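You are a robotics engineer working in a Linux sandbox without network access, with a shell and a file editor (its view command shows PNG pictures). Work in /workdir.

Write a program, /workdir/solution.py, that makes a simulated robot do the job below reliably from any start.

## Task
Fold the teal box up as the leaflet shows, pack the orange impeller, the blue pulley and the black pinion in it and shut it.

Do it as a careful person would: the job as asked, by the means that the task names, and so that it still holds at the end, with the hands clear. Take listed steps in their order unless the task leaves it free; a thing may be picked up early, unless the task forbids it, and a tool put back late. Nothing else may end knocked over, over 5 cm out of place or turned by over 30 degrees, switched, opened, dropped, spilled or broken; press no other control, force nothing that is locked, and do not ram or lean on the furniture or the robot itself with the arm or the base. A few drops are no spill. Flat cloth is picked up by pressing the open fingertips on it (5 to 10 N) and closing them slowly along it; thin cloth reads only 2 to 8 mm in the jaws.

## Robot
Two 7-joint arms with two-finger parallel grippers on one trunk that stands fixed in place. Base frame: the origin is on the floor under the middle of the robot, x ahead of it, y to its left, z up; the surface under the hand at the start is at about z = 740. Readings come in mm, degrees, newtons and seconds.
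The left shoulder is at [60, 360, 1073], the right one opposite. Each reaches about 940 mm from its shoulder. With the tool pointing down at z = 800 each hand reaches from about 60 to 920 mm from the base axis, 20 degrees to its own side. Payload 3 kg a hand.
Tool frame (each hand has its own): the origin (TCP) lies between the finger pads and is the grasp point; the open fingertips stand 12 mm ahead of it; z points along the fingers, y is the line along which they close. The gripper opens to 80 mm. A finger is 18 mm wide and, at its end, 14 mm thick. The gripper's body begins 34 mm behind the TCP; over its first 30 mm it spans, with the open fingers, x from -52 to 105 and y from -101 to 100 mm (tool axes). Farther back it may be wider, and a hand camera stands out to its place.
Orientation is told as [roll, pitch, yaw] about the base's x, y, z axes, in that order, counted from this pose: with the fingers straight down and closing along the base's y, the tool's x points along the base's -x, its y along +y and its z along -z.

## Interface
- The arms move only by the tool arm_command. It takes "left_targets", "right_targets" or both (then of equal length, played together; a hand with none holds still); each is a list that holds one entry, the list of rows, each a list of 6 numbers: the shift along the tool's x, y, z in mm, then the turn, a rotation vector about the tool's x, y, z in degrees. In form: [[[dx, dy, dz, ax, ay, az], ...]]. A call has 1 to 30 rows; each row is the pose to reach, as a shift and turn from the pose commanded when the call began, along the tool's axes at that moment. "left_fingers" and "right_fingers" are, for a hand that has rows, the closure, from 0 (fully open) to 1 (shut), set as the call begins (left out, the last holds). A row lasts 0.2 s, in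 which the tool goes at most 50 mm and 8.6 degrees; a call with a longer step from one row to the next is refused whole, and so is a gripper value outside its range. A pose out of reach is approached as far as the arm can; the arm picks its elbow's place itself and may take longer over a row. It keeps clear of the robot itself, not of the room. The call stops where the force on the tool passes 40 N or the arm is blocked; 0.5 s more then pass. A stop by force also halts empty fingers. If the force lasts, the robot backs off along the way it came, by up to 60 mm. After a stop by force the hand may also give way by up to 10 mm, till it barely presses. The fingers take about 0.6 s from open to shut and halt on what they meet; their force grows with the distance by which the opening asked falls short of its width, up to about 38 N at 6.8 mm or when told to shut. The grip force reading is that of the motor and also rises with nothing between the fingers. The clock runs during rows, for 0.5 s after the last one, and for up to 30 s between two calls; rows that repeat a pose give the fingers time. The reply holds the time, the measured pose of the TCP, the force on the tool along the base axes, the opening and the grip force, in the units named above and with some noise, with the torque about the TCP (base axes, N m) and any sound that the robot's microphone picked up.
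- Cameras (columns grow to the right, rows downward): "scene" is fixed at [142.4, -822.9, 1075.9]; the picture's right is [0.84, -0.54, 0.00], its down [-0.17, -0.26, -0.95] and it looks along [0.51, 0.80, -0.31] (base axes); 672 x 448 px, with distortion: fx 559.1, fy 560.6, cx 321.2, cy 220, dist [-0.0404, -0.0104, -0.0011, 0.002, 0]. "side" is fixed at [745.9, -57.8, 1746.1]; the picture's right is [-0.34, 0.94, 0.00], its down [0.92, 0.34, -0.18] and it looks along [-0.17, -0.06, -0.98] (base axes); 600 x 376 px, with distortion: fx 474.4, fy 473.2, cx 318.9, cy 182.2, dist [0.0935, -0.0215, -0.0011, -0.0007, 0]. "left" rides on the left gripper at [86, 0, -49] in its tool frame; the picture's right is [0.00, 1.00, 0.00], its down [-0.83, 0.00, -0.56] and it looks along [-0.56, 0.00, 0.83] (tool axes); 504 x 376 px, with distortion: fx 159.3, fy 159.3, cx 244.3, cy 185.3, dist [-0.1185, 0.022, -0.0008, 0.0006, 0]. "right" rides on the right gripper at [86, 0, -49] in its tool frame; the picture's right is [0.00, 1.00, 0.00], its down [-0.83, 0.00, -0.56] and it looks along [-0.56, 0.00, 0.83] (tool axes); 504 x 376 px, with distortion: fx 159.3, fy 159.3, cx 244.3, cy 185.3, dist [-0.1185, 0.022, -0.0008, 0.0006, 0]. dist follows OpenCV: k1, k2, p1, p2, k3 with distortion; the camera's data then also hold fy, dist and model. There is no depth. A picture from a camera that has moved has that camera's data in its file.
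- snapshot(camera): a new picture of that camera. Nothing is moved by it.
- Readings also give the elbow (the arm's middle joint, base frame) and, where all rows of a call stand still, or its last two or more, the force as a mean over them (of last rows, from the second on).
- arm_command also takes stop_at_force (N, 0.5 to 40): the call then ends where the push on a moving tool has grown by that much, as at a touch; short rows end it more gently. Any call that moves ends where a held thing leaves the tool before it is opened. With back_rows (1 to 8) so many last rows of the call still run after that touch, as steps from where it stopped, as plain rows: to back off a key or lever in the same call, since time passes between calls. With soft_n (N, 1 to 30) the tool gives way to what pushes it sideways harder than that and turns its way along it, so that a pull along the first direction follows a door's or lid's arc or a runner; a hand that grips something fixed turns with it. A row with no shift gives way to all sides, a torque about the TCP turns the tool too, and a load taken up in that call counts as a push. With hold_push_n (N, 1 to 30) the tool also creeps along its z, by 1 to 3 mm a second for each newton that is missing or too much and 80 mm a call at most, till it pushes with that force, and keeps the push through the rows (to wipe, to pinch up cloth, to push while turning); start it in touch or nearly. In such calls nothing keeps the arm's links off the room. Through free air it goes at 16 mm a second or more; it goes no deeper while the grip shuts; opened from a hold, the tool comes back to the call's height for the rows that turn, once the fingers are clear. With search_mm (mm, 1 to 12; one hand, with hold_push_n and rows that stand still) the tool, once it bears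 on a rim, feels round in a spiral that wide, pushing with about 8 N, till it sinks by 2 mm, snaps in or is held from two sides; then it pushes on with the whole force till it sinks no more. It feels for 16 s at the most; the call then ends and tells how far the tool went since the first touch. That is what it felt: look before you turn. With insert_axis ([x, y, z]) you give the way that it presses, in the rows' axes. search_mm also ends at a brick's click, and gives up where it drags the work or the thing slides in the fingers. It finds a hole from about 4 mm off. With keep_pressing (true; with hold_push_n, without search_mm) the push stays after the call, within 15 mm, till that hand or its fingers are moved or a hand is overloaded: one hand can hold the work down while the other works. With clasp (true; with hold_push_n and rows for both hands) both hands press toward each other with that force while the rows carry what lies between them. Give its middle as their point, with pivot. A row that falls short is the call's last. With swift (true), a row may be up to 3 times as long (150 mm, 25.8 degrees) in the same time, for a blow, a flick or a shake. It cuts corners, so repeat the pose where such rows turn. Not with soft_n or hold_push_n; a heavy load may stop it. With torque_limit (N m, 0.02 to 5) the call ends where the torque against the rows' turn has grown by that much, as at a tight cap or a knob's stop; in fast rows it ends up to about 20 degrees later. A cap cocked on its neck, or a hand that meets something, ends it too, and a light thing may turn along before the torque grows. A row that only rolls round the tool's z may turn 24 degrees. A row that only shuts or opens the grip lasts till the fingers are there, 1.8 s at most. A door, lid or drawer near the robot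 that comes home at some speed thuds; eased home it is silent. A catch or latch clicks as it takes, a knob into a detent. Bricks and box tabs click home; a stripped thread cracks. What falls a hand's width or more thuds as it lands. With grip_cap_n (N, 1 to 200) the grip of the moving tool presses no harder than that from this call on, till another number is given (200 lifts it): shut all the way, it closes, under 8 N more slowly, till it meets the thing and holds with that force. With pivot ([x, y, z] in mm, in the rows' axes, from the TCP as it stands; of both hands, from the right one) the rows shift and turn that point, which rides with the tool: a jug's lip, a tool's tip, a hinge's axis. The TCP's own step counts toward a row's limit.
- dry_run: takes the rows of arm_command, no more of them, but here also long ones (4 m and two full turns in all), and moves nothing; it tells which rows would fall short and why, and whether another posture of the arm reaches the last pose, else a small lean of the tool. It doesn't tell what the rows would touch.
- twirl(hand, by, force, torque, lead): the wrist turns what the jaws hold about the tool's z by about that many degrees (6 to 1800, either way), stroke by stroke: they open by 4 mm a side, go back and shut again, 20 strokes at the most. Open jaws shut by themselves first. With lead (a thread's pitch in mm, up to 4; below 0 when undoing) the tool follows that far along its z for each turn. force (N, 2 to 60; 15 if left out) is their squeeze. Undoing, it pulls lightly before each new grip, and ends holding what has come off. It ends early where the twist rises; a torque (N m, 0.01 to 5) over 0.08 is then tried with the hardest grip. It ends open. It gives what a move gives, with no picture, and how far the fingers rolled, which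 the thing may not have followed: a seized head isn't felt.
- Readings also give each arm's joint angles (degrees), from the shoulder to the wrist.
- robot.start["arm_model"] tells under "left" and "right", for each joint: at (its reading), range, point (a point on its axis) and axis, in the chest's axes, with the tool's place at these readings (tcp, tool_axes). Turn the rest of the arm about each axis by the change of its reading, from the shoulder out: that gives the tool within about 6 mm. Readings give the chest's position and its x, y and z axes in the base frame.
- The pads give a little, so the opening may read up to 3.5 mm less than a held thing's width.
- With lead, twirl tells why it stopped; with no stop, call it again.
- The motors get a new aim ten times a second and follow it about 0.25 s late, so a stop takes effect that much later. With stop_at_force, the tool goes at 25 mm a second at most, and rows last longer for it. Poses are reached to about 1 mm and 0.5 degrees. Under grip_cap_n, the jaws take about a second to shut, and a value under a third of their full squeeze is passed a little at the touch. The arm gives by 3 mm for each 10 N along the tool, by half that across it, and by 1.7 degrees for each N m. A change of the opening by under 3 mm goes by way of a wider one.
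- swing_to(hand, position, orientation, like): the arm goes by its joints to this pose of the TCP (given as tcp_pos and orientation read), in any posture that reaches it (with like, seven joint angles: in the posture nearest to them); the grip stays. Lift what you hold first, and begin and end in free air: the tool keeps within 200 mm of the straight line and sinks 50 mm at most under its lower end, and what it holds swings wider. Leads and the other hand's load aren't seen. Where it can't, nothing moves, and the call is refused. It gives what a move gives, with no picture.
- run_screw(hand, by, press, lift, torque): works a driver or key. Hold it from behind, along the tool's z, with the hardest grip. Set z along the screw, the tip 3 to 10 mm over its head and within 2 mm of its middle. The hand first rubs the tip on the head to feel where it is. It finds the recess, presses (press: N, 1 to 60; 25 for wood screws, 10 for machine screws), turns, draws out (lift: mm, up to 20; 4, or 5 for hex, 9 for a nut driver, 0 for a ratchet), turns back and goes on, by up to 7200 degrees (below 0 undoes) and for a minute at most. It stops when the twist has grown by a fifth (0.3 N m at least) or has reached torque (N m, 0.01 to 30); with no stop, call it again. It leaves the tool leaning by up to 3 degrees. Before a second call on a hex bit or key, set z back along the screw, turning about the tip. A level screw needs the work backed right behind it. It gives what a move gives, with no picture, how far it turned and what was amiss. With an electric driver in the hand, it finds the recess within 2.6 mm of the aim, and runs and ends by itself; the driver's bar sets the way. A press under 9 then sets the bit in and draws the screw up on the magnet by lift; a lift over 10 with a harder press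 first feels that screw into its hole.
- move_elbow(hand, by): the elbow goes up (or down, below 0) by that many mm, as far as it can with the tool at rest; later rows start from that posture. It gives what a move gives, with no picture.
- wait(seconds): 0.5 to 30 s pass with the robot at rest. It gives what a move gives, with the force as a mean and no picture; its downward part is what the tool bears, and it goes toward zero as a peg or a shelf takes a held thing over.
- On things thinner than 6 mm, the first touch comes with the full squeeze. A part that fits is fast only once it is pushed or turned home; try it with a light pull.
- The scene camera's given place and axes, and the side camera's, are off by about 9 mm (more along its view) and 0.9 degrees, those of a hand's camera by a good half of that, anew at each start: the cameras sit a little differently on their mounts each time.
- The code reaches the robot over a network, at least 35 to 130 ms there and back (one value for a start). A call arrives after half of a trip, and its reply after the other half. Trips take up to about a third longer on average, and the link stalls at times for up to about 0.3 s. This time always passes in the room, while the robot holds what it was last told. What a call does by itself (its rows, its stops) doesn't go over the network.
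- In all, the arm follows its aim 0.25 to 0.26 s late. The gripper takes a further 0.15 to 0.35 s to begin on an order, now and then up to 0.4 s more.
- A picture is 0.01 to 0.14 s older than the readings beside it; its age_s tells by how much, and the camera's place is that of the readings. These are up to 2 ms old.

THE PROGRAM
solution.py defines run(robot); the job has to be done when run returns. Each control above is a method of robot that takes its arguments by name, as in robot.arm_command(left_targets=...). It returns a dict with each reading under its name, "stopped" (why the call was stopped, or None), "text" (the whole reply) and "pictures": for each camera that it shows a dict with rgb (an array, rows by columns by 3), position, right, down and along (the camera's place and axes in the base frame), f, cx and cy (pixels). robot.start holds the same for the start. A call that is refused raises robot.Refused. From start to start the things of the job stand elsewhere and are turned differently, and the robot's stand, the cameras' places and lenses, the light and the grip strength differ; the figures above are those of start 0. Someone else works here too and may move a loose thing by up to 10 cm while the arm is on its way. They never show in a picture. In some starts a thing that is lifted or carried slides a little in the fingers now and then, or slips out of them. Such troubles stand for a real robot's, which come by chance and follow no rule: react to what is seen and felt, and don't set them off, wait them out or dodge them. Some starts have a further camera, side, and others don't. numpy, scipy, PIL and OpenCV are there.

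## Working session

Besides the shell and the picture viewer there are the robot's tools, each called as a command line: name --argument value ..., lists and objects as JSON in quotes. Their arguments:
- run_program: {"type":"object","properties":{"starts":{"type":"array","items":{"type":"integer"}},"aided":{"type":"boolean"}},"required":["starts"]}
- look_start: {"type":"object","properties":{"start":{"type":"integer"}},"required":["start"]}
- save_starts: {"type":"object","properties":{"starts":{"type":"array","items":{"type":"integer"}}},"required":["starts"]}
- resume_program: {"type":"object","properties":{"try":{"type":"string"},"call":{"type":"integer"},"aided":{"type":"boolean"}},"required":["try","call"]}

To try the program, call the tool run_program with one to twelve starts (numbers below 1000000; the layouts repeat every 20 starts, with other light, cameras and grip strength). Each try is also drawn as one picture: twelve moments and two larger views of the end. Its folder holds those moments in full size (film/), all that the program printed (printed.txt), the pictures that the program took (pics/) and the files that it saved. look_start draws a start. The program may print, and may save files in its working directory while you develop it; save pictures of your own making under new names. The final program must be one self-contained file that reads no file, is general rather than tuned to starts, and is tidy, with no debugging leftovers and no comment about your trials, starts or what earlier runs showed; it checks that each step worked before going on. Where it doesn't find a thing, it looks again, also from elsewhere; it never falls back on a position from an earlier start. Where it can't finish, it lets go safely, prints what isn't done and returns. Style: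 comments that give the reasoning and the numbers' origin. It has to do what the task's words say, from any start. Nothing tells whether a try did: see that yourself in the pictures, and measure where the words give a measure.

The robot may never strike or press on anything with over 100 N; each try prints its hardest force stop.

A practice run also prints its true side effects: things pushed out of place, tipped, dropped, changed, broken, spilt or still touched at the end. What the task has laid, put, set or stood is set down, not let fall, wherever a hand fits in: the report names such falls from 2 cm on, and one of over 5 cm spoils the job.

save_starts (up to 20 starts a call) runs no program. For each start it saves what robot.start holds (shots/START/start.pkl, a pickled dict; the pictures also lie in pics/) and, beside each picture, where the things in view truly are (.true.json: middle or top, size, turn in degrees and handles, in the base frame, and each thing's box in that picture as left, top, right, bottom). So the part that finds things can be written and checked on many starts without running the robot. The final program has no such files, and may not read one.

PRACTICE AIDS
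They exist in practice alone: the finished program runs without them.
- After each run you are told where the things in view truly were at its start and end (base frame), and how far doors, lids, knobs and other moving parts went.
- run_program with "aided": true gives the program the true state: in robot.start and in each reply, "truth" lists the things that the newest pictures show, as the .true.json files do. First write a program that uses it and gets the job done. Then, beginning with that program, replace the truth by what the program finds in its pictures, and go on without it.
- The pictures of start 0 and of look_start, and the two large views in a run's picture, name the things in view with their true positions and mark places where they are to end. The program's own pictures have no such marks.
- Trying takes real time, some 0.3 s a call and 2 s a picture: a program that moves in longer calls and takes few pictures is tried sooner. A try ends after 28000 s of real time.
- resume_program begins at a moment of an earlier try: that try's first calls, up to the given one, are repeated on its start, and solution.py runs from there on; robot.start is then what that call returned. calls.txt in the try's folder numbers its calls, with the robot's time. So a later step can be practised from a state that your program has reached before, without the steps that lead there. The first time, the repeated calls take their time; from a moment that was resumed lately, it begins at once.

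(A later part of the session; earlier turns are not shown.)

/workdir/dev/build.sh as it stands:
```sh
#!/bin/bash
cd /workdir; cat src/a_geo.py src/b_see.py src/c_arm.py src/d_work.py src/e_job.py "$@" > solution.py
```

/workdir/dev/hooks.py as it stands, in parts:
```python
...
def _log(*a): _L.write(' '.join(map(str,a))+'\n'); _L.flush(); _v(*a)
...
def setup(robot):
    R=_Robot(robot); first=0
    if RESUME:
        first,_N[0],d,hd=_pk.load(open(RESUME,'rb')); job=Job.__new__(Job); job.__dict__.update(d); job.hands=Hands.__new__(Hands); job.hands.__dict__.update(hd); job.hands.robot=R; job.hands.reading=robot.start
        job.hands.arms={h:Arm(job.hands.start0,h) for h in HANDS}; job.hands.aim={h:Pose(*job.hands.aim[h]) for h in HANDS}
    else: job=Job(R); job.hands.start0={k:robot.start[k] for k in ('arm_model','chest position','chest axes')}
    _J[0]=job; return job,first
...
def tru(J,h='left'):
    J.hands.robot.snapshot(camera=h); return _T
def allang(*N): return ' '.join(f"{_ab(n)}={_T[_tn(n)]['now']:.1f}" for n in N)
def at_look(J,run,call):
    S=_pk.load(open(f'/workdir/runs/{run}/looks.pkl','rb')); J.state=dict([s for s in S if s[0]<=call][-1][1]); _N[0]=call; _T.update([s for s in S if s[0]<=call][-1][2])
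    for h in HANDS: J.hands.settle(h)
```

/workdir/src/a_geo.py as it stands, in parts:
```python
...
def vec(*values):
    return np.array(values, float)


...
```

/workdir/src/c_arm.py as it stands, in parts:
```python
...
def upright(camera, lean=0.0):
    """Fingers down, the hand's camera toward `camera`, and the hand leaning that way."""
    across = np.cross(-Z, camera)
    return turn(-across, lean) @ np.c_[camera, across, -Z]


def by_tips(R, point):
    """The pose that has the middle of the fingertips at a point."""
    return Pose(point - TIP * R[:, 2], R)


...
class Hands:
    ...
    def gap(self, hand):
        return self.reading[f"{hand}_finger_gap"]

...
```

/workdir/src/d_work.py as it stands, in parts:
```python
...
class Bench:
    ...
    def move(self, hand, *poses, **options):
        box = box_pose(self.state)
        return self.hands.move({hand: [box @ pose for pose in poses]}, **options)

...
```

```bash
cd /workdir; cat dev/vb.sh dev/b.sh dev/x.sh; bash dev/vb.sh 104 242 293 063
```

```text
#!/bin/bash
# dev/vb.sh start from to [run]
n=${4:-$(ls /workdir/runs | tail -1 | cut -d_ -f1)}; awk -v a=$2 -v b=$3 '{for(i=1;i<=2;i++) if($i ~ /^[0-9]+$/){c=$i+0;break}} c>=a&&c<=b' /workdir/runs/${n}_start$1/verbose.txt | sed 's/  */ /g; s/\. / /g; s/\.]/]/g; s/\[ /[/g' | cut -c1-200
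#!/bin/bash
# dev/b.sh VERB LAST TRIES [RESUME pkl]
cd /workdir; bash dev/build.sh dev/hooks.py; sed -i "s/for retry in range(4):/for retry in range(${3:-4}):/" solution.py
echo "VERB=${1:-0}; LAST=${2:-99}; RESUME='${4:+/workdir/runs/$4}'" >> solution.py; python -c "import solution"
#!/bin/bash
# dev/x.sh EXP.py [RESUME pkl]
cd /workdir; bash dev/b.sh 0 99 1 $2; cat $1 >> solution.py; python -c "import solution"
 look 242 484,-52,180 mv1 err -0,1,0 n 312 ffe~79 fs~77 | 
#7 fold the front call 242 t=390
 243 l 2 [-0.6 -199.5 170.1] F [0 0 1] g 33.7 
 look 245 484,-52,180 mv0 err -0,1,0 n 317 | 
 247 r 7 [88.4 63.2 139.6] F [0 1 1] g 49.9 
 248 r 2 [87.8 61.2 89.8] F [1 -1 -1] g 49.9 
 249 l 12 [10 -243.1 140.1] F [-1 0 0] g 49.4 
 250 l 2 [9.9 -242 89.4] F [0 0 0] g 49.4 
 look 252 483,-53,180 mv1 err -1,0,-0 n 210 | 
 253 r 1 [87.9 62.1 89.5] F [-1 -1 0] g 49.9 
 254 r 11 S [87.8 62.5 37.6] F [0 0 0] g 49.9 
 255 r 6 [82.8 62.9 38 ] F [0 0 1] g 2.8 ns=88 
 look 257 482,-53,179 mv1 err -1,1,-1 n 147 | 
 258 r 4 [81.4 64.2 56.1] F [0 0 -1] g 2.8 ns=82 
 259 l 1 [9.7 -242.7 90 ] F [0 0 0] g 49.4 
 260 l 16 S [9.9 -244.3 15.1] F [0 0 0] g 49.4 
 261 l 9 HKI [9.7 -229.1 14.2] F [-1 -5 -1] g 49.2 
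 262 r 9 [81.3 64.9 38 ] F [1 5 1] g 2.8 fw=4 wt=2 iw=2 ns=88 
 263 r 9 HKI [81.2 64.9 37.7] F [4 6 15] g 2.8 
 264 l 11 [11.3 -123.3 104 ] F [0 -2 2] g 49.5 fw=80 wt=17 iw=8 nfe=89 fs=75 ffe=86 
 look 266 481,-55,179 mv2 err -2,0,-1 n 123 fw~79 wt~21 iw~9 | 
 267 l 11 [9.7 -82.2 68 ] F [-1 -4 6] g 49.0 fw=91 wt=76 iw=13 fs=87 ffe=107 
 268 l 30 [10.2 -81.3 77.7] F [1 0 0] g 49.7 wt=70 iw=7 nfe=91 ffe=94 
 269 l 16 [10.2 -81.5 77.6] F [1 -2 1] g 49.6 
 270 l 12 S [10.4 -80.6 32.4] F [-1 2 3] g 50.1 wt=97 iw=47 ns=90 fs=90 ffe=91 
 271 l 8 [9.5 -76.7 23 ] F [2 -2 11] g 25.4 iw=63 
 272 l 9 [9.7 -80.9 23 ] F [0 3 11] g 18.3 fw=89 wt=79 iw=88 fs=88 ffe=90 
 273 l 6 G [9.8 -81 22.8] F [0 3 10] g 18.5 
 274 l 6 S [9.3 -80.6 21.1] F [5 -1 30] g 19.0 
 275 l 6 G [9.7 -80.4 21.6] F [1 2 0] g 24.4 iw=85 
 276 l 11 [9.3 -77 20.5] F [1 -3 6] g 25.0 wt=83 iw=78 
 277 l 9 [10.1 -81.1 21 ] F [-1 5 0] g 18.4 wt=78 iw=90 
 278 l 6 G [10.1 -81.1 21.1] F [0 3 6] g 18.2 
 279 l 6 S [10.4 -81.4 21.3] F [1 2 2] g 18.2 touch 
 280 l 6 G [10.3 -82.4 21.3] F [0 2 2] g 24.7 iw=88 
 281 l 8 [9.5 -78.4 21.1] F [1 0 6] g 24.4 wt=80 iw=82 
 282 l 9 [9.7 -82.8 21.6] F [0 5 6] g 15.1 wt=73 iw=100 ns=88 
 283 l 6 G [9.7 -82.9 21.7] F [2 3 8] g 15.1 
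 284 l 6 S [9.8 -83.3 21.9] F [2 2 2] g 15.0 touch 
 285 l 6 G [9.7 -83.2 22.1] F [1 1 0] g 24.3 wt=74 iw=93 
 286 l 6 G [9.8 -83.1 22.3] F [-1 0 0] g 30.5 iw=89 
 287 l 3 [9.2 -84.9 80.3] F [0 0 -1] g 30.2 fw=51 wt=52 iw=57 nfe=86 fs=81 ffe=82 
 288 l 13 [2.1 -200.3 170.9] F [1 1 0] g 30.2 
 289 r 6 G [80 61.1 32.2] F [1 0 1] g 40.0 ns=80 nfe=83 nbe=90 
 290 r 3 [79.8 61.1 91.7] F [0 0 0] g 40.0 
 291 r 8 [-1.7 260.5 170.3] F [1 -1 0] g 40.0 
 look 293 484,-52,180 mv4 err -0,0,-0 n 275 fw~78 | 
!! [293] Trying to fold the front: the tabs aren't home
```

```bash
cd /workdir; bash dev/vb.sh 106 248 280 063; echo; for s in 100 109 114; do echo == $s; grep -n "#7\|#8" runs/063_start$s/verbose.txt; done; cat dev/hooks.py
```

```text
 248 l 9 HKI [9.1 -229.2 13.1] F [0 -4 0] g 48.9 
 249 r 9 [83.4 63.2 38 ] F [2 5 4] g 2.9 fw=4 wt=2 iw=2 ns=88 
 250 r 9 HKI [83.3 63.2 38 ] F [3 5 14] g 2.9 
 251 l 11 [10.4 -124 104.3] F [0 -2 2] g 49.7 fw=80 wt=16 iw=8 nfe=89 fs=74 ffe=86 
 look 253 518,-57,180 mv3 err -0,-1,-0 n 192 fw~80 wt~21 iw~9 | 
 254 l 11 [9.6 -81.7 68.4] F [1 -4 5] g 49.0 fw=91 wt=75 iw=13 fs=86 ffe=108 
 255 l 30 [9.9 -81.3 78 ] F [-1 0 1] g 49.4 wt=69 iw=7 nfe=90 ffe=94 
 256 l 16 [9.7 -80.5 78.5] F [-1 0 2] g 49.4 
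 257 l 12 S [10.5 -80.3 32.4] F [1 3 2] g 50.3 fw=89 wt=96 iw=47 fs=90 ffe=91 
 258 l 8 [8.4 -77.6 23.1] F [0 -4 10] g 25.3 iw=65 
 259 l 9 [8.5 -81.2 23.4] F [1 0 9] g 17.6 wt=77 iw=91 
 260 l 6 G [8.8 -81.9 22.3] F [-1 2 7] g 17.1 iw=94 fs=88 
 261 l 6 S [8.6 -82.3 21.7] F [-3 0 2] g 17.3 touch 
 262 l 6 G [9.5 -82 21.3] F [-1 1 2] g 24.7 iw=88 
 263 l 8 [11.4 -78.4 21 ] F [0 -2 5] g 24.2 wt=80 iw=82 
 264 l 9 [11.2 -82.4 21.7] F [0 0 7] g 16.5 wt=74 iw=97 
 265 l 6 G [11.2 -82.5 21.8] F [1 1 6] g 16.6 
 266 l 6 S [10.8 -82.4 21.6] F [8 -5 27] g 16.6 
 267 l 6 G [10.9 -82.2 22 ] F [1 2 0] g 24.8 iw=90 
 268 l 11 [11.4 -78.2 21.3] F [3 -4 8] g 25.8 wt=76 iw=85 
 269 l 9 [10.9 -82 21.5] F [2 1 6] g 15.9 wt=74 iw=98 
 270 l 6 G [10.9 -82 21.6] F [1 1 7] g 16.2 
 271 l 6 S [10.8 -82.2 21.7] F [3 1 5] g 16.1 touch 
 272 l 6 G [11 -82 22] F [0 2 1] g 24.2 iw=91 
 273 l 6 G [11.2 -81.8 22 ] F [0 2 0] g 30.8 iw=88 
 274 l 3 [10.2 -83.8 81.9] F [0 0 0] g 30.5 fw=52 wt=52 iw=56 nfe=86 fs=80 ffe=82 
 275 l 13 [2 -199.8 170.5] F [1 0 1] g 30.5 
 276 r 6 G [82.8 59.4 32.6] F [-1 0 0] g 40.2 ns=80 nfe=81 nbe=92 
 277 r 3 [82.7 59.1 92.5] F [-1 -1 0] g 40.2 
 278 r 8 [-2.1 260.1 170.7] F [0 0 0] g 40.2 
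 look 280 519,-53,180 mv4 err 1,1,-0 n 275 fw~78 | 
!! [280] Trying to fold the front: the tabs aren't home

== 100
197:#7 fold the front call 228 t=378
235:#8 fold the near wing call 270 t=458
== 109
205:#7 fold the front call 235 t=368
243:#8 fold the near wing call 277 t=446
== 114
197:#7 fold the front call 227 t=356
237:#8 fold the near wing call 270 t=434

# ======== DEV HOOKS (never in the final program) ========
import pickle as _pk, time as _tm
_L=open('log.txt','w'); _N=[0]; _T={}
_V=open('verbose.txt','w')
def _v(*a): _V.write(' '.join(map(str,a))+'\n'); _V.flush()
def _log(*a): _L.write(' '.join(map(str,a))+'\n'); _L.flush(); _v(*a)
_print=print
def print(*a): _print(*a); _log('!!',f'[{_N[0]}]',*a)
class _Robot:
    def __init__(s,r): s._r=r; s.start=r.start; s.Refused=r.Refused
    def __getattr__(s,n):
        def f(**k):
            _N[0]+=1; r=getattr(s._r,n)(**k)
            for t in r.get('truth') or []: _T[t['name']]=dict(t,at=_N[0])
            if r.get('stopped') and 'was asked' not in r['stopped']: _log('  STOP',_N[0],r['stopped'][:110])
            for l in r.get('text','').split('\n'):
                if 'reach' in l or 'leant' in l or 'short' in l: _log('  ::',_N[0],l[:170])
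            if r.get('heard'): _log('  heard',_N[0],r['heard'])
            if n=='arm_command':
                J=_J[0]; B=box_pose(J.state); h='left' if 'left_targets' in k else 'right'
                _v('    ',_N[0],h[0],len(k[h+'_targets'][0]),''.join(q[0].upper() for q in k if not q.startswith(HANDS)),(B.inverse()@r[h+'_tcp_pos']).round(1),'F',(B.R.T@r[h+'_wrist_force']).round().astype(int),'g',r[h+'_finger_gap'],'touch' if r['stopped'] else '',_ang(_N[0]),_room(J,r))
            return r
        return f
def _room(J,r):
    q={h:vec(*r[h+'_joint angles']) for h in HANDS}; A=J.hands.arms; g=gap_between(*(np.vstack(A[h].hull(q[h])) for h in HANDS))
    if g<12: _log('  ARMGAP',_N[0],round(g))
    return '' if g>45 else 'GAP %.0f sw %.0f %.0f'%(g,*(A[h].swivel(A[h].forward(q[h])[1]) for h in HANDS))
def _tn(n): return 'teal box '+n.replace('near','right').replace('far','left').replace('t wing','t lid wing').replace('flap','lid flap').replace('rright','rear')
def _ab(n): return ''.join(w[0] for w in n.split()) if ' ' in n else n
def _ang(since): return ' '.join(f"{_ab(n)}={_T[_tn(n)]['now']:.0f}" for n in PANELS if _tn(n) in _T and _T[_tn(n)]['at']>=since and abs(_T[_tn(n)]['now']-_A.get(n,0))>1.5 and not _A.update({n:_T[_tn(n)]['now']}))
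_A={}; _J=[None]
_fit=fit; _last=[0]
_look=Bench.look
def _lk(s,**e):
    try: m=_look(s,**e)
    except Fault: _log('  look failed',_N[0]); raise
    st=s.state; b=_T.get('teal box'); t=''
    if b and b['at']>=_N[0]-1: d=box_pose(st).inverse()@vec(*b['centre']); t=f"err {d[0]:.0f},{d[1]:.0f},{(st['yaw']-b['yaw']+180)%360-180:.0f}"
    bad=t and (abs(d[:2]).max()>1.8 or abs((st['yaw']-b['yaw']+180)%360-180)>1.2)
    e=[n.replace('_',' ') for n in e]; n_=sum(len(v.edges(st,2)[0]) for v in s.views)
    (_log if e or bad or m>3 else _v)('  look',_N[0],f"{st['x']:.0f},{st['y']:.0f},{st['yaw']:.0f} mv{m:.0f}",t,'n',n_,' '.join(f"{_ab(n)}~{st[n]:.0f}" for n in e),'|',_ang(_N[0]-1))
    _S.append((_N[0],dict(st),dict(_T))); _pk.dump(_S,open('looks.pkl','wb'))
    return m
_S=[]; Bench.look=_lk
_be=Hands.best_elbows
def _b(s,p):
    r=_be(s,p)
    _v('  room %.0f %d %d'%r)
    return r
Hands.best_elbows=_b
_sa=Job.set_aside
def _s(s,n,z): _log('  aside',n,s.parts[n].round()); _sa(s,n,z); _log('   to',s.parts[n].round())
Job.set_aside=_s
def setup(robot):
    R=_Robot(robot); first=0
    if RESUME:
        first,_N[0],d,hd=_pk.load(open(RESUME,'rb')); job=Job.__new__(Job); job.__dict__.update(d); job.hands=Hands.__new__(Hands); job.hands.__dict__.update(hd); job.hands.robot=R; job.hands.reading=robot.start
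        job.hands.arms={h:Arm(job.hands.start0,h) for h in HANDS}; job.hands.aim={h:Pose(*job.hands.aim[h]) for h in HANDS}
    else: job=Job(R); job.hands.start0={k:robot.start[k] for k in ('arm_model','chest position','chest axes')}
    _J[0]=job; return job,first
def run(robot):
    job,first=setup(robot); steps=job.steps()
    for i in range(first,min(len(steps),LAST+1)):
        hd={k:v for k,v in job.hands.__dict__.items() if k not in ('robot','reading','arms')}; hd['aim']={h:(p.p,p.R) for h,p in hd['aim'].items()}
        _pk.dump((i,_N[0],{k:v for k,v in job.__dict__.items() if k not in ('hands','views')},hd),open(f'step{i}.pkl','wb'))
        _log(f"#{i} {steps[i][0]} call {_N[0]} t={job.hands.reading['clock']:.0f}")
        if not job.attempt(*steps[i]): _print('FAILED',steps[i][0]); break
    else: _print('ALL STEPS DONE')
    _log('end',_N[0],job.hands.reading['clock'])

def tru(J,h='left'):
    J.hands.robot.snapshot(camera=h); return _T
def allang(*N): return ' '.join(f"{_ab(n)}={_T[_tn(n)]['now']:.1f}" for n in N)
def at_look(J,run,call):
    S=_pk.load(open(f'/workdir/runs/{run}/looks.pkl','rb')); J.state=dict([s for s in S if s[0]<=call][-1][1]); _N[0]=call; _T.update([s for s in S if s[0]<=call][-1][2])
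    for h in HANDS: J.hands.settle(h)
```

```bash
cd /workdir; bash dev/vb.sh 100 248 266 063; echo; bash dev/vb.sh 109 255 272 063; echo;  bash dev/vb.sh 114 247 266 063
```

```text
 248 l 9 HKI [8.7 -228.3 13.5] F [-1 -6 -1] g 48.7 
 249 r 9 [81.5 63.7 37.6] F [2 6 2] g 2.6 fw=4 wt=2 iw=2 ns=88 
 250 r 9 HKI [82.1 63.8 35.6] F [4 7 11] g 2.6 fw=2 ns=92 
 251 l 11 [10.8 -123.2 105.1] F [0 -2 3] g 49.4 fw=70 wt=33 iw=13 nfe=89 fs=75 ffe=83 
 look 253 548,-58,177 mv3 err -0,0,-0 n 163 fw~71 wt~11 iw~9 | 
 254 l 11 [9.6 -82.8 67.8] F [0 -4 5] g 49.3 fw=91 wt=76 ns=88 fs=87 ffe=110 
 255 l 30 [9.8 -81 77 ] F [1 -1 1] g 49.5 fw=88 wt=79 iw=6 ns=92 ffe=91 
 256 l 16 [10.4 -81.7 77.2] F [2 0 2] g 49.5 fw=86 wt=81 ffe=89 
 257 l 12 S [10.2 -80.3 31.7] F [0 1 2] g 50.1 fw=88 wt=97 iw=49 fs=90 
 258 l 8 [9.6 -77.5 22.6] F [1 -1 10] g 25.2 iw=63 ns=90 
 259 l 9 [8.8 -84.3 22.9] F [-1 -3 10] g 8.9 wt=71 iw=110 fs=88 
 260 l 6 G [9 -84.3 21.6] F [0 -3 9] g 9.6 wt=76 iw=104 
 heard 261 click, click
 261 l 6 S [8.6 -84.1 20.7] F [5 -5 27] g 9.6 wt=81 iw=99 
 262 l 6 G [8.2 -84.1 22.2] F [0 -1 3] g 24.3 iw=97 
 263 l 6 G [8.2 -84.2 22.2] F [0 -1 2] g 30.6 
 264 l 3 [9.9 -84.3 68 ] F [0 1 0] g 30.6 ns=92 
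 265 l 12 [18.9 -198.1 169.3] F [0 0 1] g 30.6 
 266 r 6 G [81.4 60.2 29.5] F [1 0 0] g 39.7 

 255 l 9 HKI [9.6 -229.4 15.2] F [0 -5 -1] g 49.1 
 256 r 9 [81.8 62.4 37.9] F [2 5 0] g 2.5 fw=4 wt=2 iw=2 ns=88 
 257 r 9 HKI [81.5 62.5 37.2] F [2 8 14] g 2.5 
 258 l 11 [11.1 -123.4 104 ] F [-1 -2 3] g 49.5 fw=76 wt=24 iw=10 nfe=88 fs=75 ffe=85 
 look 260 520,-59,176 mv3 err 0,-1,-0 n 152 fw~75 wt~21 iw~9 | 
 261 l 11 [9.7 -82.3 68.7] F [0 -4 3] g 49.1 fw=91 wt=76 iw=11 nfe=91 fs=86 ffe=105 
 262 l 30 [10.1 -81.3 78 ] F [-1 -2 2] g 49.4 wt=69 iw=7 ffe=94 
 263 l 16 [10.1 -81 76.7] F [-1 -1 1] g 49.1 wt=71 
 264 l 12 S [11.1 -80.5 32.2] F [0 1 3] g 50.2 wt=96 iw=48 nfe=90 fs=90 ffe=92 
 265 l 8 [9.4 -77.3 21.7] F [0 -4 8] g 25.6 iw=64 ffe=90 
 266 l 9 [9.1 -84.7 22.4] F [0 -6 10] g 8.8 wt=71 iw=109 fs=88 
 267 l 6 G [9.1 -84.6 21.4] F [-1 -6 9] g 9.3 wt=76 iw=104 
 heard 268 click, click
 268 l 6 S [8.8 -84.2 20.4] F [6 -9 27] g 9.5 wt=81 iw=99 
 269 l 6 G [9.2 -84.6 20.9] F [1 0 -1] g 24.6 
 270 l 6 G [9.1 -84.7 21.3] F [0 0 0] g 30.4 
 271 l 3 [10.4 -83.3 69.1] F [0 1 0] g 30.4 
 272 l 12 [14.2 -199.5 170.8] F [0 1 0] g 30.4 

 247 l 9 HKI [9.8 -229.3 14.2] F [-1 -4 0] g 49.1 
 248 r 9 [83 63.5 38 ] F [1 6 1] g 2.9 fw=4 wt=2 iw=2 ns=88 
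 249 r 9 HKI [83.3 63.5 37.9] F [1 5 14] g 2.9 
 250 l 11 [10 -124 104.1] F [-1 -1 2] g 49.3 fw=75 wt=26 iw=10 nfe=88 fs=75 ffe=85 
 look 252 521,-56,181 mv2 err 1,1,-0 n 164 fw~74 wt~26 iw~9 | 
 253 l 11 [9.6 -81 68.5] F [0 -3 5] g 49.0 fw=91 wt=72 iw=17 nfe=90 fs=86 ffe=106 
 254 l 30 [10.7 -80.9 77.5] F [0 -1 1] g 49.4 wt=65 iw=12 ffe=95 
 255 l 16 [10.9 -80.7 77.8] F [0 -2 1] g 49.4 
 256 l 12 S [10.6 -79.7 32.2] F [0 2 4] g 49.7 wt=94 iw=50 fs=90 ffe=92 
 STOP 257 stopped in row 6 (left hand): the held thing left the tool; the commanded pose is now the measured one
 257 l 8 [9.8 -76.6 27.3] F [0 2 2] g 24.0 touch wt=81 iw=79 ffe=90 
 258 l 3 [10.1 -76.5 20.1] F [1 2 5] g 24.0 wt=86 iw=77 
 259 l 9 [10.2 -83.8 21.7] F [2 -3 7] g 9.1 wt=71 iw=109 
 260 l 6 G [10.1 -83.8 21.6] F [2 -1 9] g 9.5 
 heard 261 click, click
 261 l 6 S [9.5 -83.7 21 ] F [0 1 4] g 9.6 touch wt=80 iw=100 
 262 l 6 G [9.7 -83.8 21.5] F [0 -1 0] g 24.2 
 263 l 6 G [9.6 -83.8 21.2] F [-1 -1 2] g 30.2 
 264 l 3 [10.1 -83.2 80.4] F [1 -1 1] g 30.2 
 265 l 13 [-3.5 -200.9 169.6] F [-1 0 -1] g 30.2 
 266 r 6 G [83.5 60.9 32.6] F [0 0 1] g 39.5 
```

```bash
cd /workdir; cat dev/x2.py | head -30
cat > dev/x3.py <<'E'

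def run(robot):
    J,_=setup(robot); at_look(J,RUN,CALL)
    def astride(y, z, R=upright(X)): return by_tips(R, vec(10, y, z))
    def rep(s): tru(J); _log(s,'gap',J.hands.gap('left'),'gf',J.hands.reading['left_grasp_force'],allang('front wall','wall top','inner wall','near front ear','far front ear','near side','far side'))
    rep('start')
    for z,cap in VAR:
        J.move("left", *[astride(-76.2, z)] * 6, gap=24, step=4, grip_cap_n=200); rep(f'24 z{z}')
        J.move("left", *[astride(-83.2, z)] * 9, gap=0, step=2, grip_cap_n=cap); rep(f'shut z{z} cap{cap}')
        J.move("left", *[astride(-80, 20)] * 8, gap=46, step=4, grip_cap_n=200); rep('open')
RUN='063_start104'; CALL=270; VAR=[(13,200),(20,200),(13,10),(28,200),(7,200)]
E
bash dev/x.sh dev/x3.py 063_start104/step7.pkl
```

```text
def run(robot):
    J,_=setup(robot); at_look(J,'057_start109',232); H=J.hands
    def finger(y,z): return by_edge(upright(X),vec(10,y,z),Y,37)
    N=('front wall','wall top','inner wall','near side','far side','near front ear','far front ear')
    def rep(t):
        B=box_pose(J.state); b=_T['teal box']; Bt=on_table(*b['centre'][:2],b['yaw'])
        _log(t,(Bt.inverse()@H.pose('left').p).round(1),(B.R.T@H.reading['left_wrist_force']).round().astype(int),(B.R.T@H.reading['right_wrist_force']).round().astype(int),allang(*N))
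    J.move('left',*(finger(-86.5+40*sin(a),55+38*cos(a)) for a in range(15,91,15)),finger(-42,55),step=10); rep('over')
    J.move('left',*[finger(-42,52),finger(-42,52),finger(-42,66),finger(-42,66)]*6,step=5); rep('rocked')
    for k in range(3):
        t=J.move('left',finger(-42,20),step=4,stop_at_force=15); rep(t); _log(H.reading['text'].replace('\n',' / ')[:420] if t else '')
        if not t: break
        if k==0: J.move('left',finger(-42,66),step=7)
```

resume_program --try "063_start104" --call 270 --aided true

```text
start 104: the program ran to its end; ended at 482 s after 31 calls; force stops 0; side effects: flat box right side is still touched; picture: runs/064_start104/film.png
truly, at the start (base frame, mm): teal box middle [462.0, -231.0, 741.0], turned 164.0 degrees; orange impeller middle [560.0, 32.0, 752.0], turned -116.0 degrees; teal box inside top [462.0, -233.0, 743.0], turned 164.0 degrees; blue pulley middle [421.0, 93.0, 753.0], turned -171.0 degrees; black pinion middle [497.0, 112.0, 753.0], turned -96.0 degrees; teal box left back ear middle [535.0, -368.0, 741.0], turned to 0.0 degrees (shut 90.0, open 0.0); teal box left lid wing middle [495.0, -471.0, 741.0], turned to 0.0 degrees (shut 90.0, open 0.0); teal box back wall middle [432.0, -339.0, 741.0], turned to -0.0 degrees (shut 90.0, open 0.0); teal box left side middle [565.0, -260.0, 741.0], turned to -0.0 degrees (shut 90.0, open 0.0); teal box lid middle [402.0, -442.0, 741.0], turned to -0.0 degrees (shut 90.0, open 0.0); teal box right back ear middle [329.0, -309.0, 741.0], turned to 0.0 degrees (shut 90.0, open 0.0); teal box lid flap middle [375.0, -540.0, 741.0], turned to 0.0 degrees (shut 90.0, open 0.0); teal box right lid wing middle [308.0, -419.0, 741.0],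 turned to 0.0 degrees (shut 90.0, open 0.0); teal box left front ear middle [596.0, -152.0, 741.0], turned to -0.0 degrees (shut 90.0, open 0.0); teal box right side middle [359.0, -202.0, 741.0], turned to -0.0 degrees (shut 90.0, open 0.0); box leaflet middle [860.0, -130.0, 873.0], turned -105.0 degrees
truly, at the end (base frame, mm): teal box middle [483.0, -54.0, 742.0], turned 180.0 degrees; orange impeller middle [723.0, 48.0, 752.0], turned -131.0 degrees; teal box inside top [483.0, -56.0, 743.0], turned 180.0 degrees; blue pulley middle [690.0, 129.0, 753.0], turned -171.0 degrees; black pinion middle [613.0, 145.0, 753.0], turned -96.0 degrees; teal box inner wall middle [484.0, 25.0, 769.0], turned to 97.9 degrees (shut 90.0, open 0.0); teal box front wall middle [484.0, 32.0, 768.0], turned to 89.5 degrees (shut 90.0, open 0.0); teal box wall top middle [484.0, 29.0, 794.0], turned to 81.2 degrees (shut 90.0, open 0.0); teal box right back ear middle [429.0, -136.0, 768.0], turned to 93.3 degrees (shut 90.0, open 0.0); teal box right front ear middle [431.0, 29.0, 768.0], turned to 89.6 degrees (shut 90.0, open 0.0); teal box right side middle [401.0, -54.0, 767.0], turned to 88.8 degrees (shut 90.0, open 0.0); teal box left front ear middle [536.0, 29.0, 768.0], turned to 89.6 degrees (shut 90.0, open 0.0); teal box back wall middle [482.0, -167.0, 742.0], turned to 0.2 degrees (shut 90.0, open 0.0); teal box left side middle [565.0, -55.0, 768.0], turned to 88.8 degrees (shut 90.0, open 0.0); teal box left back ear middle [536.0, -136.0, 768.0], turned to 93.1 degrees (shut 90.0, open 0.0); teal box right lid wing middle [385.0, -276.0, 742.0], turned to 0.2 degrees (shut 90.0, open 0.0)
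truly, parts that move: teal box left back ear turns from 90 (shut) to 0 (open) degrees: 0 at the start, -26 to 172 on the way, 93.1 at the end; teal box left lid wing turns from 90 (shut) to 0 (open) degrees: 0 at the start, 0 to 0.1 on the way, 0.1 at the end; teal box back wall turns from 90 (shut) to 0 (open) degrees: -0 at the start, -0.3 to 0.3 on the way, 0.2 at the end; teal box left side turns from 90 (shut) to 0 (open) degrees: -0 at the start, -0 to 146.3 on the way, 88.8 at the end; teal box lid turns from 90 (shut) to 0 (open) degrees: -0 at the start, -0.1 to 0.2 on the way, -0.1 at the end; teal box right back ear turns from 90 (shut) to 0 (open) degrees: 0 at the start, -34.6 to 172 on the way, 93.3 at the end; teal box lid flap turns from 90 (shut) to 0 (open) degrees: 0 at the start, 0 to 0 on the way, 0 at the end; teal box right lid wing turns from 90 (shut) to 0 (open) degrees: 0 at the start, 0 to 0.2 on the way, 0.2 at the end
```

```bash
cd /workdir; cat runs/064_start104/verbose.txt | sed 's/  */ /g' | cut -c1-190
```

```text
start gap 49.8 gf 0.8 fw=89.9 wt=96.7 iw=47.2 nfe=89.6 ffe=91.3 ns=89.8 fs=90.2
 272 l 8 G [ 9.8 -77.2 25.7] F [0 0 3] g 24.8 fw=90 wt=95 iw=64 ns=90 nfe=90 nbe=93 fs=90 ffe=90 fbe=93 
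24 z13 gap 24.8 gf 2.0 fw=89.6 wt=95.3 iw=63.7 nfe=89.6 ffe=90.3 ns=89.6 fs=89.9
 274 l 12 G [ 10.2 -82.2 26.9] F [1 4 6] g 15.9 wt=75 iw=95 fs=88 
shut z13 cap200 gap 15.9 gf 17.6 fw=89.3 wt=74.9 iw=95.3 nfe=89.9 ffe=89.9 ns=88.2 fs=88.3
 276 l 9 G [ 9.6 -80.5 31.9] F [0 2 0] g 45.9 fw=88 wt=73 iw=74 
open gap 45.9 gf 0.1 fw=87.5 wt=73.0 iw=74.3 nfe=89.4 ffe=89.4 ns=88.1 fs=88.1
 278 l 6 G [ 9.3 -77.1 32.2] F [-1 -3 1] g 24.9 fw=90 iw=82 
24 z20 gap 24.9 gf 2.9 fw=89.7 wt=74.3 iw=81.9 nfe=90.6 ffe=90.7 ns=88.2 fs=88.2
 280 l 12 G [ 9.8 -84.8 32.3] F [ 1 -2 5] g 9.1 iw=107 
shut z20 cap200 gap 9.1 gf 22.4 fw=89.9 wt=72.9 iw=107.3 nfe=89.6 ffe=89.6 ns=88.4 fs=88.5
 282 l 8 G [ 9.9 -80.9 31.6] F [1 0 0] g 46.1 wt=75 iw=104 
open gap 46.1 gf 0.0 fw=89.7 wt=74.7 iw=104.2 nfe=89.7 ffe=89.7 ns=88.4 fs=88.5
 284 l 7 G [ 9.9 -77.2 24.3] F [0 0 0] g 24.4 
24 z13 gap 24.4 gf 0.9 fw=89.7 wt=75.3 iw=103.6 nfe=89.8 ffe=89.7 ns=88.4 fs=88.5
 286 l 12 G [ 9.9 -84.6 24.9] F [-1 -1 2] g 9.3 wt=78 
shut z13 cap10 gap 9.3 gf 12.2 fw=89.7 wt=77.5 iw=102.8 nfe=89.9 ffe=89.7 ns=88.5 fs=88.6
 288 l 9 G [ 10.1 -81.1 31. ] F [-1 0 1] g 46.3 iw=102 
open gap 46.3 gf 0.2 fw=89.6 wt=77.4 iw=101.6 nfe=89.7 ffe=89.6 ns=88.5 fs=88.6
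 290 l 8 G [ 10.1 -77.5 38.5] F [0 0 0] g 24.3 
24 z28 gap 24.3 gf 0.0 fw=89.6 wt=77.4 iw=101.6 nfe=89.7 ffe=89.6 ns=88.5 fs=88.6
 292 l 12 G [ 9.3 -83.9 38.5] F [2 1 0] g 9.4 
shut z28 cap200 gap 9.4 gf 23.8 fw=89.7 wt=78.2 iw=102.2 nfe=89.6 ffe=89.6 ns=88.6 fs=88.7
 294 l 10 G [ 9.7 -81. 31.5] F [ 0 0 -1] g 46.1 
open gap 46.1 gf 0.0 fw=89.6 wt=77.9 iw=101.1 nfe=89.6 ffe=89.6 ns=88.6 fs=88.6
 heard 296 click, click
 296 l 9 G [ 9.3 -77.7 20.7] F [ 1 -2 4] g 24.4 wt=80 iw=99 
24 z7 gap 24.4 gf 0.0 fw=89.6 wt=80.4 iw=98.7 nfe=89.7 ffe=89.6 ns=88.7 fs=88.7
 298 l 12 G [ 9.2 -83.5 20.7] F [-1 2 4] g 9.1 
shut z7 cap200 gap 9.1 gf 24.6 fw=89.6 wt=81.7 iw=98.8 nfe=89.6 ffe=89.6 ns=88.8 fs=88.8
 300 l 11 G [ 10.5 -80.9 31.6] F [ 0 0 -1] g 46.2 
open gap 46.2 gf 0.1 fw=89.5 wt=81.2 iw=97.9 nfe=89.6 ffe=89.6 ns=88.8 fs=88.8
```

```bash
cd /workdir; sed -i 's/VAR=.*/VAR=[(20,200),(20,200),(20,200)]/' dev/x3.py; bash dev/x.sh dev/x3.py 063_start104/step7.pkl
```

```text
(no output)
```

resume_program --try "063_start104" --call 270 --aided true

```text
start 104: the program ran to its end; ended at 466 s after 20 calls; force stops 0; side effects: flat box right side is still touched; picture: runs/065_start104/film.png
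truly, at the start (base frame, mm): teal box middle [462.0, -231.0, 741.0], turned 164.0 degrees; orange impeller middle [560.0, 32.0, 752.0], turned -116.0 degrees; teal box inside top [462.0, -233.0, 743.0], turned 164.0 degrees; blue pulley middle [421.0, 93.0, 753.0], turned -171.0 degrees; black pinion middle [497.0, 112.0, 753.0], turned -96.0 degrees; teal box left back ear middle [535.0, -368.0, 741.0], turned to 0.0 degrees (shut 90.0, open 0.0); teal box left lid wing middle [495.0, -471.0, 741.0], turned to 0.0 degrees (shut 90.0, open 0.0); teal box back wall middle [432.0, -339.0, 741.0], turned to -0.0 degrees (shut 90.0, open 0.0); teal box left side middle [565.0, -260.0, 741.0], turned to -0.0 degrees (shut 90.0, open 0.0); teal box lid middle [402.0, -442.0, 741.0], turned to -0.0 degrees (shut 90.0, open 0.0); teal box right back ear middle [329.0, -309.0, 741.0], turned to 0.0 degrees (shut 90.0, open 0.0); teal box lid flap middle [375.0, -540.0, 741.0], turned to 0.0 degrees (shut 90.0, open 0.0); teal box right lid wing middle [308.0, -419.0, 741.0], turned to 0.0 degrees (shut 90.0, open 0.0); teal box left front ear middle [596.0, -152.0, 741.0], turned to -0.0 degrees (shut 90.0, open 0.0); teal box right side middle [359.0, -202.0, 741.0], turned to -0.0 degrees (shut 90.0, open 0.0); box leaflet middle [860.0, -130.0, 873.0], turned -105.0 degrees
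truly, at the end (base frame, mm): teal box middle [484.0, -54.0, 742.0], turned 180.0 degrees; orange impeller middle [723.0, 48.0, 752.0], turned -131.0 degrees; teal box inside top [484.0, -55.0, 743.0], turned 180.0 degrees; blue pulley middle [690.0, 129.0, 753.0], turned -171.0 degrees; black pinion middle [613.0, 145.0, 753.0], turned -96.0 degrees; teal box inner wall middle [484.0, 26.0, 769.0], turned to 106.3 degrees (shut 90.0, open 0.0); teal box front wall middle [484.0, 33.0, 767.0], turned to 89.7 degrees (shut 90.0, open 0.0); teal box wall top middle [484.0, 30.0, 794.0], turned to 72.6 degrees (shut 90.0, open 0.0); teal box right back ear middle [429.0, -135.0, 768.0], turned to 93.3 degrees (shut 90.0, open 0.0); teal box right front ear middle [431.0, 30.0, 768.0], turned to 89.6 degrees (shut 90.0, open 0.0); teal box right side middle [401.0, -53.0, 767.0], turned to 88.4 degrees (shut 90.0, open 0.0); teal box back wall middle [483.0, -166.0, 742.0], turned to 0.2 degrees (shut 90.0, open 0.0); teal box left side middle [566.0, -54.0, 767.0], turned to 88.4 degrees (shut 90.0, open 0.0); teal box left back ear middle [537.0, -136.0, 768.0], turned to 93.1 degrees (shut 90.0, open 0.0); teal box right lid wing middle [386.0, -276.0, 742.0], turned to 0.2 degrees (shut 90.0, open 0.0); teal box lid middle [482.0, -273.0, 742.0], turned to -0.1 degrees (shut 90.0, open 0.0)
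truly, parts that move: teal box left back ear turns from 90 (shut) to 0 (open) degrees: 0 at the start, 0 to 93.1 on the way, 93.1 at the end; teal box left lid wing turns from 90 (shut) to 0 (open) degrees: 0 at the start, 0 to 0 on the way, 0 at the end; teal box back wall turns from 90 (shut) to 0 (open) degrees: -0 at the start, -0 to 0.3 on the way, 0.2 at the end; teal box left side turns from 90 (shut) to 0 (open) degrees: -0 at the start, -0 to 90.2 on the way, 88.4 at the end; teal box lid turns from 90 (shut) to 0 (open) degrees: -0 at the start, -0.1 to -0 on the way, -0.1 at the end; teal box right back ear turns from 90 (shut) to 0 (open) degrees: 0 at the start, 0 to 93.3 on the way, 93.3 at the end; teal box lid flap turns from 90 (shut) to 0 (open) degrees: 0 at the start, 0 to 0 on the way, 0 at the end; teal box right lid wing turns from 90 (shut) to 0 (open) degrees: 0 at the start, 0 to 0.3 on the way, 0.2 at the end
```

```bash
cd /workdir; grep -v "^  " runs/065_start104/verbose.txt | sed 's/  */ /g' | cut -c1-190
```

```text
start gap 49.8 gf 0.8 fw=89.9 wt=96.7 iw=47.2 nfe=89.6 ffe=91.3 ns=89.8 fs=90.2
24 z20 gap 24.9 gf 2.9 fw=88.8 wt=89.6 iw=67.4 nfe=89.5 ffe=89.5 ns=89.0 fs=89.1
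shut z20 cap200 gap 15.0 gf 17.2 fw=89.3 wt=75.7 iw=93.9 nfe=90.0 ffe=90.0 ns=88.3 fs=88.3
open gap 46.6 gf 0.7 fw=87.6 wt=73.4 iw=73.8 nfe=89.4 ffe=89.4 ns=88.2 fs=88.0
24 z20 gap 24.0 gf 3.0 fw=89.9 wt=76.1 iw=81.9 nfe=91.4 ffe=91.4 ns=88.2 fs=88.2
shut z20 cap200 gap 8.9 gf 23.8 fw=90.0 wt=70.2 iw=109.8 nfe=89.6 ffe=89.6 ns=88.3 fs=88.4
open gap 46.4 gf 1.0 fw=87.4 wt=67.6 iw=81.4 nfe=89.4 ffe=89.3 ns=88.2 fs=88.1
24 z20 gap 23.4 gf 2.0 fw=88.3 wt=70.9 iw=86.7 nfe=89.5 ffe=89.5 ns=88.1 fs=87.8
shut z20 cap200 gap 9.2 gf 23.8 fw=89.9 wt=71.9 iw=108.2 nfe=89.6 ffe=89.6 ns=88.4 fs=88.4
open gap 46.3 gf 0.1 fw=89.7 wt=72.6 iw=106.3 nfe=89.6 ffe=89.6 ns=88.4 fs=88.4
```

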